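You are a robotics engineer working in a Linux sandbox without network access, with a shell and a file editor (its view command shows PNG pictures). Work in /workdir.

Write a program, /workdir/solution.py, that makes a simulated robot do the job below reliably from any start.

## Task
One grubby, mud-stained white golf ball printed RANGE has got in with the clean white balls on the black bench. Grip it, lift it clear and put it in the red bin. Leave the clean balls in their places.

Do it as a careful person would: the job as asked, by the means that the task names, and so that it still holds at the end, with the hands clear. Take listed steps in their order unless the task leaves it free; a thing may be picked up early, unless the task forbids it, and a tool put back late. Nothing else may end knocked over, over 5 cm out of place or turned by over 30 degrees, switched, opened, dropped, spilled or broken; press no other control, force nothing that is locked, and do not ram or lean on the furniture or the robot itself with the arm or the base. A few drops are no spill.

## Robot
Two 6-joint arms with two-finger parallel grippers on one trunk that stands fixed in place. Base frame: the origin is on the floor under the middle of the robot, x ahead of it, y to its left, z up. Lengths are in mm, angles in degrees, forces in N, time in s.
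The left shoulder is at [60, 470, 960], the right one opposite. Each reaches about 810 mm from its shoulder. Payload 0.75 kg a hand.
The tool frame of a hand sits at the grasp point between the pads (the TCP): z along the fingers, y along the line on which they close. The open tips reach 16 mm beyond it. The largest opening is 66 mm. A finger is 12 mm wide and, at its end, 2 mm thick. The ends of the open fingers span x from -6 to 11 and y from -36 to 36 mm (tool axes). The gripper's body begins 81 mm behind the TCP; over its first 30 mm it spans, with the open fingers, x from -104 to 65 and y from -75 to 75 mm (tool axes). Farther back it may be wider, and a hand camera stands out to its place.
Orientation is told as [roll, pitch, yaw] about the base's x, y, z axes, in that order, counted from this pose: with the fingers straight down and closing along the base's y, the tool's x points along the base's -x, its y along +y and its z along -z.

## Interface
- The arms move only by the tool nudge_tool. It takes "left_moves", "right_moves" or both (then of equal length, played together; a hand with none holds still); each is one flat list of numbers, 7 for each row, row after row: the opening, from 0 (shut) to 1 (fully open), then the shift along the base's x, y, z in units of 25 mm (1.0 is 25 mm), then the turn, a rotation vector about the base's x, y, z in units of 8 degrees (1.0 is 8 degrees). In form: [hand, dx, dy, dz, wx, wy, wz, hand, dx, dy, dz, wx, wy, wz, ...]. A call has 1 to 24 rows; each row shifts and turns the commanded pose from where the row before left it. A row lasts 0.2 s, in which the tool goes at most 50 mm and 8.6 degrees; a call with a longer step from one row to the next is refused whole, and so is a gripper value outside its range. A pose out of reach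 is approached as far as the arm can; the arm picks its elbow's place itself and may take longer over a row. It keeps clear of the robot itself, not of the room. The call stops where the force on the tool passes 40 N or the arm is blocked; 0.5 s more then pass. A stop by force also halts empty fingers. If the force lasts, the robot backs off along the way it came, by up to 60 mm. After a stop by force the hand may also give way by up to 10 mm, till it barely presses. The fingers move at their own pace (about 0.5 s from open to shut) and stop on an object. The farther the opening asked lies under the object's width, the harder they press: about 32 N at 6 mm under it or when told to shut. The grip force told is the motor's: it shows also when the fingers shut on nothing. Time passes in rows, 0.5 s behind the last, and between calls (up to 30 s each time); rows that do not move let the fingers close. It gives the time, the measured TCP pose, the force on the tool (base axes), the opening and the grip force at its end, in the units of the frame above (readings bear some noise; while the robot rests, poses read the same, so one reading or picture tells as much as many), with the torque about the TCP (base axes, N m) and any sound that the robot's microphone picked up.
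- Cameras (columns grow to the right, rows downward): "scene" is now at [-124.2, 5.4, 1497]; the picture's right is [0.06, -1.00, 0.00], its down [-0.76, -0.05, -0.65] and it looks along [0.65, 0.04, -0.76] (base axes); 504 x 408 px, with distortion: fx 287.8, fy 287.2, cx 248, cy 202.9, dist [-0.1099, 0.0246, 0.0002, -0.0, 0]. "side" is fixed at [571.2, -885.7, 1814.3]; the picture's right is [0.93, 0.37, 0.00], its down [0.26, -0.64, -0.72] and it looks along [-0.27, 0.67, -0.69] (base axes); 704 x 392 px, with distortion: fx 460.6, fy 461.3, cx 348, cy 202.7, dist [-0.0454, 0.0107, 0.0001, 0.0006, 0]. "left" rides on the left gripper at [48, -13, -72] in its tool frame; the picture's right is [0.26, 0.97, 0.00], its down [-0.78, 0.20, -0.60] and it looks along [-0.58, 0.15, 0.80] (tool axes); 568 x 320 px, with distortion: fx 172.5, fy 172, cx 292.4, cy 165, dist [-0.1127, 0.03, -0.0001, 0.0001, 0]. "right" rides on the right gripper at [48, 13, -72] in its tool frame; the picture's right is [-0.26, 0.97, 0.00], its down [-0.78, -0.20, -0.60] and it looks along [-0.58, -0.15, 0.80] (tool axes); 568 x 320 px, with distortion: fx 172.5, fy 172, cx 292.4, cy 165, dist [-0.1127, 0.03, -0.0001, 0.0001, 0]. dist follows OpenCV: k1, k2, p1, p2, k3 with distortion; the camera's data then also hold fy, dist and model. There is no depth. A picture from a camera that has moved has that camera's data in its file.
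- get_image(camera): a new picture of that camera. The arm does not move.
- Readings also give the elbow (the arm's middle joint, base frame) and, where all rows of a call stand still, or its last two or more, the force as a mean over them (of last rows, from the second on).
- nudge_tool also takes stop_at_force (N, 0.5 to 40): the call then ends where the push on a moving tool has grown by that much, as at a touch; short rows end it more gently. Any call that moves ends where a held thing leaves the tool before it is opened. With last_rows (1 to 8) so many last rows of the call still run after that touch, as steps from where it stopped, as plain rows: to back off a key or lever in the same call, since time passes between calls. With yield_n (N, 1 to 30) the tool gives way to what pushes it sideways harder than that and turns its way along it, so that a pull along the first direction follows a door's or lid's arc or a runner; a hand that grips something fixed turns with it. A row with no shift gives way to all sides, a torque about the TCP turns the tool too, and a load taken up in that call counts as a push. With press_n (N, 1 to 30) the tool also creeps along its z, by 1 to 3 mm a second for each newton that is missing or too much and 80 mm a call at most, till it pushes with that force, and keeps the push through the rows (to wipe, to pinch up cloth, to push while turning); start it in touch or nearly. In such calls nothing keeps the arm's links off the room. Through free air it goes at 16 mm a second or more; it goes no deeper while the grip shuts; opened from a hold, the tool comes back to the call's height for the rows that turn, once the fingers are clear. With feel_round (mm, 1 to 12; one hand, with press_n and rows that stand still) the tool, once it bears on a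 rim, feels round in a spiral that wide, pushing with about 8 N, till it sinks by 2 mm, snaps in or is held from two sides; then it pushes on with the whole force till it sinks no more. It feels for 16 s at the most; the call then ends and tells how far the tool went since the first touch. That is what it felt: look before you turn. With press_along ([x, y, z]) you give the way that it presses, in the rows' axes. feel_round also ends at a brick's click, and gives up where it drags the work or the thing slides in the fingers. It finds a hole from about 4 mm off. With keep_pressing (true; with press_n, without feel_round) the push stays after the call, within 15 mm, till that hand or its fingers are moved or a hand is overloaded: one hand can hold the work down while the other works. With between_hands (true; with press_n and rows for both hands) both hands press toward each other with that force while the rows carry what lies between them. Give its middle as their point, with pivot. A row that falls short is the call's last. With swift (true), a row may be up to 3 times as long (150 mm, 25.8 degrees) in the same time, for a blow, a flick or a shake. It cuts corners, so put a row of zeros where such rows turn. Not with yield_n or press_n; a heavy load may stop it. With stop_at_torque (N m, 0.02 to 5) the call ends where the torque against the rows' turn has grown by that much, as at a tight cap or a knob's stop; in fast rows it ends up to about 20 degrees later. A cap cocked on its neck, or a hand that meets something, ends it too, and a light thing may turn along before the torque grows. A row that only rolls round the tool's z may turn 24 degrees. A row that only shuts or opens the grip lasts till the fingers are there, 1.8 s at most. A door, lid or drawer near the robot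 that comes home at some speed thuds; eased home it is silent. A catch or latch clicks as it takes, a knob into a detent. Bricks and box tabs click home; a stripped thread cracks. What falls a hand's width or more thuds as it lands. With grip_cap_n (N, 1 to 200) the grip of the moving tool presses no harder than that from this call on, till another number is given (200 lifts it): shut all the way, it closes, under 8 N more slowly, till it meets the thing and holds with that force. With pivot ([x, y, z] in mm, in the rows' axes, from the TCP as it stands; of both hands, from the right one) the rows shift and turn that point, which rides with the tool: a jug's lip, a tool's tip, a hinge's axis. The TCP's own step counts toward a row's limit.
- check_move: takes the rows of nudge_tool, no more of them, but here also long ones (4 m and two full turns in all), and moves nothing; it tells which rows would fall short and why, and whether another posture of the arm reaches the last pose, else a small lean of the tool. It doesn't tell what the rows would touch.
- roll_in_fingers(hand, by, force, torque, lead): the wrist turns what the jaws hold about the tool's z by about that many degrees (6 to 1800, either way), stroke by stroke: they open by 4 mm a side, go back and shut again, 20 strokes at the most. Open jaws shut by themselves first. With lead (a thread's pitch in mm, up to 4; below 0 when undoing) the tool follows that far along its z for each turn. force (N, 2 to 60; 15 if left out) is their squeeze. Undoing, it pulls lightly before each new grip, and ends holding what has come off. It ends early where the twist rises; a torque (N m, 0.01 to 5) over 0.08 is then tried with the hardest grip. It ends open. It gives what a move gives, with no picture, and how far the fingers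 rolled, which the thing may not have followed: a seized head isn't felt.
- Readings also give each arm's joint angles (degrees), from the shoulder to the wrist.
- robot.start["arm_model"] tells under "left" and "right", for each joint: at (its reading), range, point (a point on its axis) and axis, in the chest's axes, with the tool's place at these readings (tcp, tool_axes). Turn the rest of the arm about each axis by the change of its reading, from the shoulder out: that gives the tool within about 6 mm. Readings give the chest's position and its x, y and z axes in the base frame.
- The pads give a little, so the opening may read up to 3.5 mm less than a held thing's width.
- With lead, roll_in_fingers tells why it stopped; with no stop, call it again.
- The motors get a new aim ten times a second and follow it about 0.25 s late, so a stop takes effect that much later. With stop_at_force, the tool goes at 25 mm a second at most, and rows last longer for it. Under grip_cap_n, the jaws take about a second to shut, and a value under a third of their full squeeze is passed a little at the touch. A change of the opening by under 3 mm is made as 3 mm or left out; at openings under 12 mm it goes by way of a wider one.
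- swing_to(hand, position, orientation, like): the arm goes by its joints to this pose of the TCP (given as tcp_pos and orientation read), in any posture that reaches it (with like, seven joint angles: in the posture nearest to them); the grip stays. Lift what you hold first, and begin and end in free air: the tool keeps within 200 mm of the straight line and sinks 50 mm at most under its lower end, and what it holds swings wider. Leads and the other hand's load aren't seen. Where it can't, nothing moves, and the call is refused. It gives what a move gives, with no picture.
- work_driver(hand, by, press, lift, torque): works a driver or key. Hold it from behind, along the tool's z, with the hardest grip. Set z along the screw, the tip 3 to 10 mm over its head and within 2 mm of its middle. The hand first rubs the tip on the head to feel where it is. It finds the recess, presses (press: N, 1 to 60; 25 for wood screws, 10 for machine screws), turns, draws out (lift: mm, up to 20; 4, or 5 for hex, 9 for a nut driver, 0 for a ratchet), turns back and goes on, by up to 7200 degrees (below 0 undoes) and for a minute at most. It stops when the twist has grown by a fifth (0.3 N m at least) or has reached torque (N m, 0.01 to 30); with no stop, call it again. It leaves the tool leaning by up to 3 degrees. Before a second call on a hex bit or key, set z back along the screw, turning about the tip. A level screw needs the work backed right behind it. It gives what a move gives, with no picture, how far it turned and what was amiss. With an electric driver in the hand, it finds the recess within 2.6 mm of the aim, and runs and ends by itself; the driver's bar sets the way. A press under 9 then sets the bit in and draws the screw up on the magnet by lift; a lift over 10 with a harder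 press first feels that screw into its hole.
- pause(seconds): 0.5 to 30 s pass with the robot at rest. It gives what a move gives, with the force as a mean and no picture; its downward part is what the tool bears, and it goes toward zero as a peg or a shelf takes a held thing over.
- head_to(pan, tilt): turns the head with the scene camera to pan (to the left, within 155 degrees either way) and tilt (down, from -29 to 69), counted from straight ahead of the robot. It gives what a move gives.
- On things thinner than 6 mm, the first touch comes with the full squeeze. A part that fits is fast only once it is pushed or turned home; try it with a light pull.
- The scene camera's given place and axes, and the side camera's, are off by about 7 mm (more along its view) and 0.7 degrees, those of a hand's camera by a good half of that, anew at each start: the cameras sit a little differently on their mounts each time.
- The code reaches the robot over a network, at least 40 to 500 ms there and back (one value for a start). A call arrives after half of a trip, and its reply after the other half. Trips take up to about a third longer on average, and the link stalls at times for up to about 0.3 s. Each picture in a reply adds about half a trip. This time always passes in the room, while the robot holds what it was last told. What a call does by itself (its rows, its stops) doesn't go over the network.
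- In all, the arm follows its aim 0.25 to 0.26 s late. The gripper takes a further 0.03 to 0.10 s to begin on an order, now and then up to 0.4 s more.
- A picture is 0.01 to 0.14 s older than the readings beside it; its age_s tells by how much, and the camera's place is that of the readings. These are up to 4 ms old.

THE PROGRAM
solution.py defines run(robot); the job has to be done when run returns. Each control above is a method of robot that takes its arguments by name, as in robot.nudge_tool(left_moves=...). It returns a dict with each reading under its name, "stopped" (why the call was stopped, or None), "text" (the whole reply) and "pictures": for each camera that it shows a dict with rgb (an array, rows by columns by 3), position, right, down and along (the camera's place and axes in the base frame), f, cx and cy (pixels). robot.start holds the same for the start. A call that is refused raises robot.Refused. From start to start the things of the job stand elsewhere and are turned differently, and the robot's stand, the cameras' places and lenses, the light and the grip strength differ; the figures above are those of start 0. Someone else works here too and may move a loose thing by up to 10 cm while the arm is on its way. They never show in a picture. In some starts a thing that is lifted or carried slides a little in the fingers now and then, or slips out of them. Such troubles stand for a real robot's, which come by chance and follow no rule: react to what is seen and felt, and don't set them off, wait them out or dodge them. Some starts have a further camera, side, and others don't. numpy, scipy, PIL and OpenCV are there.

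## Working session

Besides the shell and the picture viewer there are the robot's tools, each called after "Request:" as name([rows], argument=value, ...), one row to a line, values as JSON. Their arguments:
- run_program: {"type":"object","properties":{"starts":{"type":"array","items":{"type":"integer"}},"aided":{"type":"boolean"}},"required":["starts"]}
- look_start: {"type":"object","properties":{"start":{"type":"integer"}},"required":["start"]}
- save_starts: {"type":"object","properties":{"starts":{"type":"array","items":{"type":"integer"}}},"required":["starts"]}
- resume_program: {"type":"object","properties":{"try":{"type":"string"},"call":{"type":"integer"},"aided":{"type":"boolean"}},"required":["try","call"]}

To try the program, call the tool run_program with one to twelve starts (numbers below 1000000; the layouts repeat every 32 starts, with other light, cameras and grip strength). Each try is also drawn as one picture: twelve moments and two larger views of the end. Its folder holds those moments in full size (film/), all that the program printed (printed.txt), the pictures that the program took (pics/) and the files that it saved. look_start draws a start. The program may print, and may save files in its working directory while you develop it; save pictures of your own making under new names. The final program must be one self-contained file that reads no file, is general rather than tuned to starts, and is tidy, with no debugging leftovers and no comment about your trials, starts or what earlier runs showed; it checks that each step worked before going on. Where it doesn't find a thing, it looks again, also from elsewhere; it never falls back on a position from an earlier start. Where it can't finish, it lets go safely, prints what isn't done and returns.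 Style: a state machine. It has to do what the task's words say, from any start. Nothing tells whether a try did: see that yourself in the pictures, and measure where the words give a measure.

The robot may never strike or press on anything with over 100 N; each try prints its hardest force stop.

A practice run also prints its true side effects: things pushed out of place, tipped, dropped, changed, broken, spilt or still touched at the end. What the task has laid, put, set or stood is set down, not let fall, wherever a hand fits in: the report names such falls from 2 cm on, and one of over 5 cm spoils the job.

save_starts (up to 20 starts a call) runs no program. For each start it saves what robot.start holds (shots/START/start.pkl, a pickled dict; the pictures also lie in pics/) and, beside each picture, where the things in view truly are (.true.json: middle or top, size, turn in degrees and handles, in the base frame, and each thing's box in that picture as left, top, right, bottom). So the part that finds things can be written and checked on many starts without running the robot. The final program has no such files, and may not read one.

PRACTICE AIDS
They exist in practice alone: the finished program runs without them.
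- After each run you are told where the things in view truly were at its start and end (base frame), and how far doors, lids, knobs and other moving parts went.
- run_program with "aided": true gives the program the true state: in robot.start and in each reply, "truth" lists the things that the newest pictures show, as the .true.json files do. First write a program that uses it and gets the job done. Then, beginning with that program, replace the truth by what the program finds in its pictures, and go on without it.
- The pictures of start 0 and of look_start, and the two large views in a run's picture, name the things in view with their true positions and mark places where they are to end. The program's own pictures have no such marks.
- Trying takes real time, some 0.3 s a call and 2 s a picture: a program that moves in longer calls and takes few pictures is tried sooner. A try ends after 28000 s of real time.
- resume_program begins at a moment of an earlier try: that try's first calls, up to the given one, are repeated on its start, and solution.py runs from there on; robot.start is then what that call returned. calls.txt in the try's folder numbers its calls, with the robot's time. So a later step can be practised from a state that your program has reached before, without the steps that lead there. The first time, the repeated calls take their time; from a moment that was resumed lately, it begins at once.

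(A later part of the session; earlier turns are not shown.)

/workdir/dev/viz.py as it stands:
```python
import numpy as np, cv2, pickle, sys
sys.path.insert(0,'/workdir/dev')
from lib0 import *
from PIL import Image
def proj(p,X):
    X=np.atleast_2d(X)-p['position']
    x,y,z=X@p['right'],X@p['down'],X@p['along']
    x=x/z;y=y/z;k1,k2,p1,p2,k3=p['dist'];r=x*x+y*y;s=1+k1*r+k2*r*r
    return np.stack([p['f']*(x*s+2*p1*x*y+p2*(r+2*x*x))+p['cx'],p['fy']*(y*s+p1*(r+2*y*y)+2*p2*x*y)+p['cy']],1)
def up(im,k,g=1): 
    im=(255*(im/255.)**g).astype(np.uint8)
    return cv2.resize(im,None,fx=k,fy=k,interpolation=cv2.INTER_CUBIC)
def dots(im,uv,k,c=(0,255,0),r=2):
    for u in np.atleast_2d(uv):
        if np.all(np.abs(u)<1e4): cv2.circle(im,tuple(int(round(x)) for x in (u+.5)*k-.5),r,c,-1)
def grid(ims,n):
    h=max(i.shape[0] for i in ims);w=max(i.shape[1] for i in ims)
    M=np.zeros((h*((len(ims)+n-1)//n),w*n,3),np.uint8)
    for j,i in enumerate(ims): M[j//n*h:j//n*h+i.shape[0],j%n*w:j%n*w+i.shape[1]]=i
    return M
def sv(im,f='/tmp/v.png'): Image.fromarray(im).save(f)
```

```bash
cd /workdir && cat dev/p2_bin.py dev/lib0.py dev/feas.py solution.py
```

```text
# --------------------------------------------------------------------------- seeing the bin

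BIN_RIM = np.array([73.2, 115.8, 125.0])      # corners of its outline, in its own axes
BIN_FOOT = np.array([69.8, 111.3, 0.0])
BIN_POST = 9.0


def bin_pose(x, y, yaw):
    return Pose([x, y, BENCH_Z], turn(UP * yaw))


def bin_edges():
    """Points along the bin's edges and the way that each edge runs."""
    low = BIN_FOOT + (BIN_RIM - BIN_FOOT) * BIN_LOW_WALL / BIN_HEIGHT - [BIN_POST, 0, 0]
    front, mirror = np.array([1, -1, 1]), np.array([-1, 1, 1])
    sides = [(BIN_FOOT, BIN_FOOT * front), (BIN_RIM, BIN_RIM * front), (BIN_FOOT, BIN_RIM),
             (BIN_FOOT * front, BIN_RIM * front), (low * front, (BIN_RIM - [BIN_POST, 0, 0]) * front)]
    edges = sides + [(a * mirror, b * mirror) for a, b in sides]
    edges += [(a, a * mirror) for a in (BIN_FOOT, BIN_FOOT * front, BIN_RIM, low * front)]
    share = np.linspace(0.08, 0.92, 18)[:, None]
    return (np.concatenate([a + (b - a) * share for a, b in edges]),
            np.concatenate([unit(b - a) + 0 * share for a, b in edges]))


def hits_bin(eye, rays):
    """Which rays (in the bin's axes) meet it, rather than pass by or through its open parts."""
    slope = (BIN_RIM - BIN_FOOT) / BIN_HEIGHT
    faces = np.array([[0, 0, 1], [0, -1, -slope[1]], [0, 1, -slope[1]],
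                      [1, 0, -slope[0]], [-1, 0, -slope[0]], [0, 0, -1]])
    limits = np.array([BIN_RIM[2], BIN_FOOT[1], BIN_FOOT[1], BIN_FOOT[0], BIN_FOOT[0], 0])
    rate = faces @ rays.T + 1e-9
    reach = (limits - faces @ eye)[:, None] / rate
    enter, leave = np.where(rate < 0, reach, 0).max(0), np.where(rate > 0, reach, 1e9).min(0)

    def is_open(distance):
        x, y, z = (eye + rays * distance[:, None]).T
        top = (z > BIN_RIM[2] - 0.01) & (np.abs(x) < BIN_RIM[0] - 3)
        front = (-y - slope[1] * z > BIN_FOOT[1] - 0.01) & (z > BIN_LOW_WALL)
        return top | (front & (np.abs(x) < BIN_RIM[0] - BIN_POST))

    return (enter < leave) & ~(is_open(enter) & is_open(leave))


def red_region(view):
    """The pixels of the bin's red with what they enclose, and a smooth measure of redness."""
    red, green, blue = np.moveaxis(blur(view.rgb, 0.7), 2, 0)
    redness = red - np.maximum(green, blue) - np.maximum(green - blue, 0)
    mask = ((redness > 0.3 * (red + 20)) & (red > 45)).astype(np.uint8)
    outlines = cv2.findContours(mask, cv2.RETR_EXTERNAL, cv2.CHAIN_APPROX_SIMPLE)[0]
    mask = np.zeros_like(mask)
    cv2.drawContours(mask, [c for c in outlines if cv2.contourArea(c) > 40], -1, 1, -1)
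    inside = cv2.erode(mask, np.ones((5, 5))) > 0
    return mask, np.where(inside, np.maximum(redness, 70), redness)


def bin_outline(view, hidden, redness, pose, reach):
    """Match the outline of a bin at a pose to red edges: model points, pixels, normals, count."""
    points, ways = bin_edges()
    camera = pose.inverse() @ view.pose
    pixels, normals = outline_normals(view, points, ways, camera)
    seen = view.shows(pixels, 5) & (camera.inner(points)[:, 2] > 20)
    points, pixels, normals = points[seen], pixels[seen], normals[seen]
    step = normals * np.maximum(1.5, 4 * view.focal[0] / camera.inner(points)[:, 2:])
    before, after = (hits_bin(camera.place, view.rays(pixels + s * step, camera)) for s in (-1, 1))
    normals = np.where(before[:, None], normals, -normals)
    found, strength = nearest_edges(redness, pixels, normals, reach)
    falls = sample(redness, found - normals) > sample(redness, found + normals)
    due = (before != after) & (sample(hidden, pixels) == 0)
    used = due & falls & (strength > 10) & (sample(hidden, found) == 0)
    return points[used], found[used], normals[used], due.sum()


def settle_bin(view, hidden, pose_for, spread, start=None):
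    """Fit pose_for(change) to the bin's outline: the change and the share of outline met."""
    redness = red_region(view)[1]
    change = np.zeros(len(spread)) if start is None else start
    for reach in (6, 4, 2.5):
        points, found, normals, due = bin_outline(view, hidden, redness, pose_for(change), reach)

        def misses(c):
            return np.sum((view.project(pose_for(c).outer(points)) - found) * normals, 1)

        change = least_squares(lambda c: np.r_[misses(c), np.tile(c / spread, 16) / 4], change,
                               loss="soft_l1", x_scale=spread).x
    return change, np.sum(np.abs(misses(change)) < 1.5) / max(due, 35)


def overlap_scorer(view, hidden, near, radius, step):
    """A function that tells how well a bin's pose covers the red around a point."""
    pixels = view.pixel_grid(step).reshape(-1, 2)
    rays = view.rays(pixels)
    used = (sample(hidden, pixels) == 0) & (norm(np.cross(rays, near - view.pose.place)) < radius)
    rays, red = rays[used], sample(red_region(view)[0], pixels[used]) > 0

    def overlap(pose):
        hit = hits_bin(pose.inner(view.pose.place), rays @ pose.axes)
        return np.sum(hit & red) / max(np.sum(hit | red), 1)

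    return overlap


def find_bin(view, hidden):
    """The bin's pose from a picture of the whole bench, or None."""
    _, _, stats, middles = cv2.connectedComponentsWithStats(red_region(view)[0])
    places = view.on_level(middles[1:], BENCH_Z + BIN_HEIGHT / 2)
    areas = stats[1:, cv2.CC_STAT_AREA] * (norm(places[:, :2]) < 1100)
    if not np.any(areas > 300):
        return None
    near = places[areas.argmax()]
    overlap = overlap_scorer(view, hidden, near, 220, 3)

    def score(samples):
        return np.array([overlap(bin_pose(*s)) for s in samples])

    guesses = [climb(score, [*near[:2], yaw], [25, 25, 20], 4, 50) for yaw in range(0, 360, 60)]
    rough, cover = max((climb(score, guess, [6, 6, 4], 4, 40)
                        for guess, _ in sorted(guesses, key=lambda g: -g[1])[:3]), key=lambda g: g[1])

    def pose_for(change):
        return bin_pose(*rough).moved(change[:3], UP * change[3])

    change, met = settle_bin(view, hidden, pose_for, np.array([30.0, 30.0, 2.0, 10.0]))
    find_bin.dbg = (round(cover, 2), round(met, 2), round(change[2], 1))
    return pose_for(change) if cover > 0.7 and met > 0.5 else None


def refine_bin(view, hidden, rough, tcp):
    """From a hand camera: the bin's pose and how far the hand is turned from its reading."""
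    def pose_for(change):
        back = turn(-change[3:])
        return Pose(tcp + back @ (rough.place + change[:3] - tcp), back @ rough.axes)

    spread = np.array([14.0, 12.0, 5.0, 3.0, 3.0, 3.0])
    overlap = overlap_scorer(view, hidden, rough.outer(UP * 60), 230, 6)
    start, _ = climb(lambda samples: np.array([overlap(pose_for(s)) for s in samples])
                     - 0.002 * np.sum((samples / spread) ** 2, 1), np.zeros(6), spread, 6, 80)
    change, met = settle_bin(view, hidden, pose_for, spread, start)
    refine_bin.dbg = (round(overlap(pose_for(change)), 2), round(met, 2))
    if met < 0.6 or overlap(pose_for(change)) < 0.6 or np.max(np.abs(change / spread)) > 3.5:
        return None
    return rough.moved(change[:3]), change[3:]


# --------------------------------------------------------------------------- the robot's shape

def finger_points(opening, sign):
    """Points on a finger's surface, in the tool's axes."""
    points = []
    for z in (16, 11, 6, 0, -7, -15, -25, -37, -50, -65, -78):
        low = np.interp(-z, [-16, 50, 60], [-3, -26, -20])
        high = np.interp(-z, [-16, 30, 48, 60], [8, 17, 29, 20])
        inner = np.interp(-z, [-16, 55], [0, 7])
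        outer = np.interp(-z, [-16, 40], [2.5, 27])
        points += [[x, sign * (opening / 2 + y), z] for x, y in
                   ((low, inner), (high, inner), (low, outer), (high, outer), ((low + high) / 2, outer))]
    return np.array(points)


def hand_spheres(side, opening):
    """Spheres (x, y, z, radius) that make up a hand, in the tool's axes."""
    fingers = np.vstack([finger_points(opening, sign) for sign in (-1, 1)])
    rail = [[x, y, z, 5] for x in (-14, 14) for y in np.linspace(-71, 71, 11) for z in (-86, -99)]
    cameras = [[54, 15 if side == "right" else -15, -85, 14], [28, 0, -97, 12],
               [-70, 0, -128, 24], [-95, 0, -118, 26]]
    wrist = [[-15, 0, -122, 32], [-12, 0, -145, 32], [-10, 0, -170, 34], [-5, 0, -200, 38]]
    return np.vstack([np.c_[fingers, np.zeros(len(fingers))], rail, cameras, wrist])


def hidden_by_fingers(view, tool, opening, ball):
    """The pixels of a hand camera that its fingers and the ball in them cover."""
    mask = np.zeros(view.rgb.shape[:2], np.uint8)
    outlines = [] if ball is None else [ball_outline(view, tool.outer(ball), 24, 1.1)]
    for sign in (-1, 1):
        pixels = view.project(tool.outer(finger_points(opening, sign)))
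        outlines += [pixels[i:i + 10] for i in range(0, len(pixels) - 5, 5)]
    for outline in outlines:
        hull = cv2.convexHull(np.clip(outline, -3000, 3000).astype(np.int32))
        cv2.fillConvexPoly(mask, hull, 1)
    return cv2.dilate(mask, np.ones((13, 13)))


def hidden_by_spheres(view, spheres):
    mask = np.zeros(view.rgb.shape[:2], np.uint8)
    depths = view.pose.inner(spheres[:, :3])[:, 2]
    for pixel, depth, radius in zip(view.project(spheres[:, :3]), depths, spheres[:, 3]):
        if depth > 60 and view.shows(pixel, -100):
            size = int(view.focal[0] * (radius + 18) / depth) + 1
            cv2.circle(mask, (int(pixel[0]), int(pixel[1])), size, 1, -1)
    return mask


import numpy as np, pickle, time
from scipy.spatial.transform import Rotation as Rot
DOWN=np.diag([-1.,1.,-1.])
def ori2R(o): return Rot.from_euler('xyz',o,degrees=True).as_matrix()@DOWN
def R2ori(R): return Rot.from_matrix(R@DOWN).as_euler('xyz',degrees=True)
def lean(az,tilt,roll):
    return Rot.from_euler('ZYZ',[az,-tilt,roll],degrees=True).as_matrix()@DOWN
LOG=[]
class B:
    def __init__(s,robot):
        s.r=robot; s.last=robot.start; s.open={'left':1,'right':1}
        s.cmd={h:s.pose(h) for h in ('left','right')}
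        LOG.append(('start',robot.start))
    def pose(s,h): return np.array(s.last[h+'_tcp_pos']),ori2R(s.last[h+'_orientation'])
    def move(s,h,p,R=None,op=None,step=30,tag='',**kw):
        p0,R0=s.cmd[h]
        if R is None: R=R0
        if op is not None: s.open[h]=op
        d=np.array(p)-p0; w=Rot.from_matrix(R@R0.T).as_rotvec(degrees=True)
        n=int(max(1,np.ceil(np.linalg.norm(d)/step),np.ceil(np.linalg.norm(w)/8)))
        row=[s.open[h],*(d/n/25),*(w/n/8)]
        row=[float(x) for x in row]
        while n>0:
            k=min(n,24); n-=k
            s.last=s.r.nudge_tool(**{h+'_moves':row*k},**kw)
            if s.last['stopped']: break
        s.cmd[h]=(np.array(p,float),R)
        q,Q=s.pose(h)
        print(tag,h,'t',s.last['t'],'cmd',np.round(p,1),'err',np.round(q-p,1),np.round(Rot.from_matrix(Q@R.T).as_rotvec(degrees=True),1),'F',s.last[h+'_contact_force'],'w',s.last[h+'_width'],'q',s.last[h+'_joint angles'],s.last['stopped'],list(s.last.get('pictures',{})))
        LOG.append((tag,s.last))
    def pic(s,c,tag=''):
        r=s.r.get_image(camera=c); LOG.append((tag+':'+c,r)); return r
def save(): pickle.dump(LOG,open('log.pkl','wb'))
import builtins
def quiet():
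    global print
    f=open('out.txt','w')
    print=lambda *a: builtins.print(*a,file=f,flush=True)
import sys,json,time; sys.path.insert(0,'/workdir/dev')
from viz import *
from scipy.optimize import differential_evolution as de
SH={'left':np.array([60,470,960.]),'right':np.array([60,-470,960.])}
def leanv(az,tilt,roll): return Rot.from_euler('ZYZ',np.stack([az,-tilt,roll],-1),degrees=True).as_matrix()@DOWN
def hand(w):
    P=[]
    for s in(-1,1):
        for z in (16,11,6,0,-7,-15,-25,-37,-50,-65,-80):
            hx=np.interp(-z,[-16,0,22,50,60,80],[5.5,10,18,28,21,20]); o=np.interp(-z,[-16,0,20,45],[2,9,17,26]);i=np.interp(-z,[-16,55],[0,5])
            for x in(-hx,0,hx): P+=[[x,s*(w/2+o),z,0],[x,s*(w/2+i),z,0]]
    for y in np.linspace(-70,70,11):
        for x in(-14,14):
            for z in(-86,-99):P.append([x,y,z,5])
    P+=[[54,13,-85,14],[54,-13,-85,14],[30,0,-96,12],[-15,0,-122,32],[-12,0,-160,33],[-5,0,-200,38],[-70,0,-128,24],[-95,0,-118,26]]
    return np.array(P)
def box(P,c,h):
    q=np.abs(P-c)-h
    return np.linalg.norm(np.maximum(q,0),axis=-1)+np.minimum(q.max(-1),0)
def binsdf(P,b):
    R=Rot.from_euler('z',b[2],degrees=True).as_matrix()
    Q=(P-[b[0],b[1],900])@R; Q[...,0]=np.abs(Q[...,0])
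    return np.minimum.reduce([box(Q,[72,0,62.5],[3.5,117.5,62.5]),box(Q,[0,112,62.5],[75,5.5,62.5]),box(Q,[0,-113,33],[75,4.5,33])])
def reach(h,t,R): return np.linalg.norm(t-200*R[...,2]-SH[h],axis=-1)
if __name__=='__main__':
  for ball in ([611,-158],[611,-108],[661,-158],[661,-208],[611,-258],[661,-308]):
    ball=np.array(ball+[945.]); nb=ball+np.array([[51.3*i,-51.3*j,0] for i in range(3) for j in range(3)][1:])
    for w,dz in((52,4),(52,8),(56,6)):
        H=hand(w)
        def f(v):
            R=leanv(*v[:3]); t=ball-dz*R[...,2]
            P=np.einsum('nij,kj->nki',R,H[:,:3])+t[:,None]
            c=(np.linalg.norm(P[:,:,None]-nb,axis=-1).min(-1)-21.35-H[:,3]).min(1)
            c=np.minimum(c,(P[...,2]-H[:,3]).min(1)-926)
            return -c+np.maximum(reach('right',t,R)-588,0)
        r=de(f,[(-90,90),(0,75),(-120,120)],vectorized=True,updating='deferred',polish=False,seed=0,maxiter=100)
        print(ball,w,dz,np.round(r.x),round(-r.fun,1))
  H=np.vstack([hand(50),[0,0,6,21.4]])
  for i in range(20):
    t=json.load(open(f'shots/{i}/pics/000_scene.true.json'))['things'][1]; b=t['centre'][:2]+[t['yaw']]
    Rb=Rot.from_euler('z',b[2],degrees=True).as_matrix(); out=[]
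    for h in('right','left'):
        def f(v):
            R=leanv(*v[:3]); c=np.stack([v[3],v[4],0*v[3]+26],-1)@Rb.T+[b[0],b[1],900]; t=c-6*R[...,2]
            P=np.einsum('nij,kj->nki',R,H[:,:3])+t[:,None]
            c=(binsdf(P,b)-H[:,3]).min(1)
            return -c+np.maximum(reach(h,t,R)-595,0)*2
        r=de(f,[(-110,110),(0,70),(-150,150),(-50,50),(-90,90)],vectorized=True,updating='deferred',polish=False,seed=0,maxiter=120)
        out+=[h,np.round(r.x),round(-r.fun,1)]
    print(i,b,*out)
import numpy as np, pickle, time
from scipy.spatial.transform import Rotation as Rot
DOWN=np.diag([-1.,1.,-1.])
def ori2R(o): return Rot.from_euler('xyz',o,degrees=True).as_matrix()@DOWN
def R2ori(R): return Rot.from_matrix(R@DOWN).as_euler('xyz',degrees=True)
def lean(az,tilt,roll):
    return Rot.from_euler('ZYZ',[az,-tilt,roll],degrees=True).as_matrix()@DOWN
LOG=[]
class B:
    def __init__(s,robot):
        s.r=robot; s.last=robot.start; s.open={'left':1,'right':1}
        s.cmd={h:s.pose(h) for h in ('left','right')}
        LOG.append(('start',robot.start))
    def pose(s,h): return np.array(s.last[h+'_tcp_pos']),ori2R(s.last[h+'_orientation'])
    def move(s,h,p,R=None,op=None,step=30,tag='',**kw):
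        p0,R0=s.cmd[h]
        if R is None: R=R0
        if op is not None: s.open[h]=op
        d=np.array(p)-p0; w=Rot.from_matrix(R@R0.T).as_rotvec(degrees=True)
        n=int(max(1,np.ceil(np.linalg.norm(d)/step),np.ceil(np.linalg.norm(w)/8)))
        row=[s.open[h],*(d/n/25),*(w/n/8)]
        row=[float(x) for x in row]
        while n>0:
            k=min(n,24); n-=k
            s.last=s.r.nudge_tool(**{h+'_moves':row*k},**kw)
            if s.last['stopped']: break
        s.cmd[h]=(np.array(p,float),R)
        q,Q=s.pose(h)
        print(tag,h,'t',s.last['t'],'cmd',np.round(p,1),'err',np.round(q-p,1),np.round(Rot.from_matrix(Q@R.T).as_rotvec(degrees=True),1),'F',s.last[h+'_contact_force'],'w',s.last[h+'_width'],'q',s.last[h+'_joint angles'],s.last['stopped'],list(s.last.get('pictures',{})))
        LOG.append((tag,s.last))
    def pic(s,c,tag=''):
        r=s.r.get_image(camera=c); LOG.append((tag+':'+c,r)); return r
def save(): pickle.dump(LOG,open('log.pkl','wb'))
import builtins
def quiet():
    global print
    f=open('out.txt','w')
    print=lambda *a: builtins.print(*a,file=f,flush=True)
def run(robot):
    quiet()
    b=B(robot)
    try:
        T=robot.start['truth']; ball=np.array(T[0]['centre']); bn=np.array([x for x in T if 'bin' in x['name']][0]['centre'])
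        LOG.append(('h',robot.head_to(pan=0,tilt=42))); b.pic('scene','s0')
        R=lean(33,34,22)
        b.move('right',[380,-330,1200],R)
        for d in (150,95,55):
            b.move('right',ball-R[:,2]*d,R,op=.82,tag='ap%d'%d); b.move('right',ball-R[:,2]*d,tag='ap%d'%d); b.pic('right','ap%d'%d)
        b.move('right',ball-R[:,2]*230,R)
        for h,s in (('right',-1),('left',1)):
            sh=np.array([60,470*s,960.]); v=(bn-sh)[:2]; dist=np.linalg.norm(v); az=np.degrees(np.arctan2(v[1],v[0]))
            for rr,z,tilt,roll in ((480,1130,15,0),(560,1080,20,45),(560,1080,20,-45)):
                p=np.r_[sh[:2]+v/dist*min(rr,dist-(90 if roll==0 else 20)),z]
                b.move(h,p,lean(az,tilt,roll)); b.move(h,p,tag='bin'); b.pic(h,'bin')
            b.move(h,[300,470*s,1180],lean(0,10,0))
        b.pic('scene','s1')
    finally: save()
```

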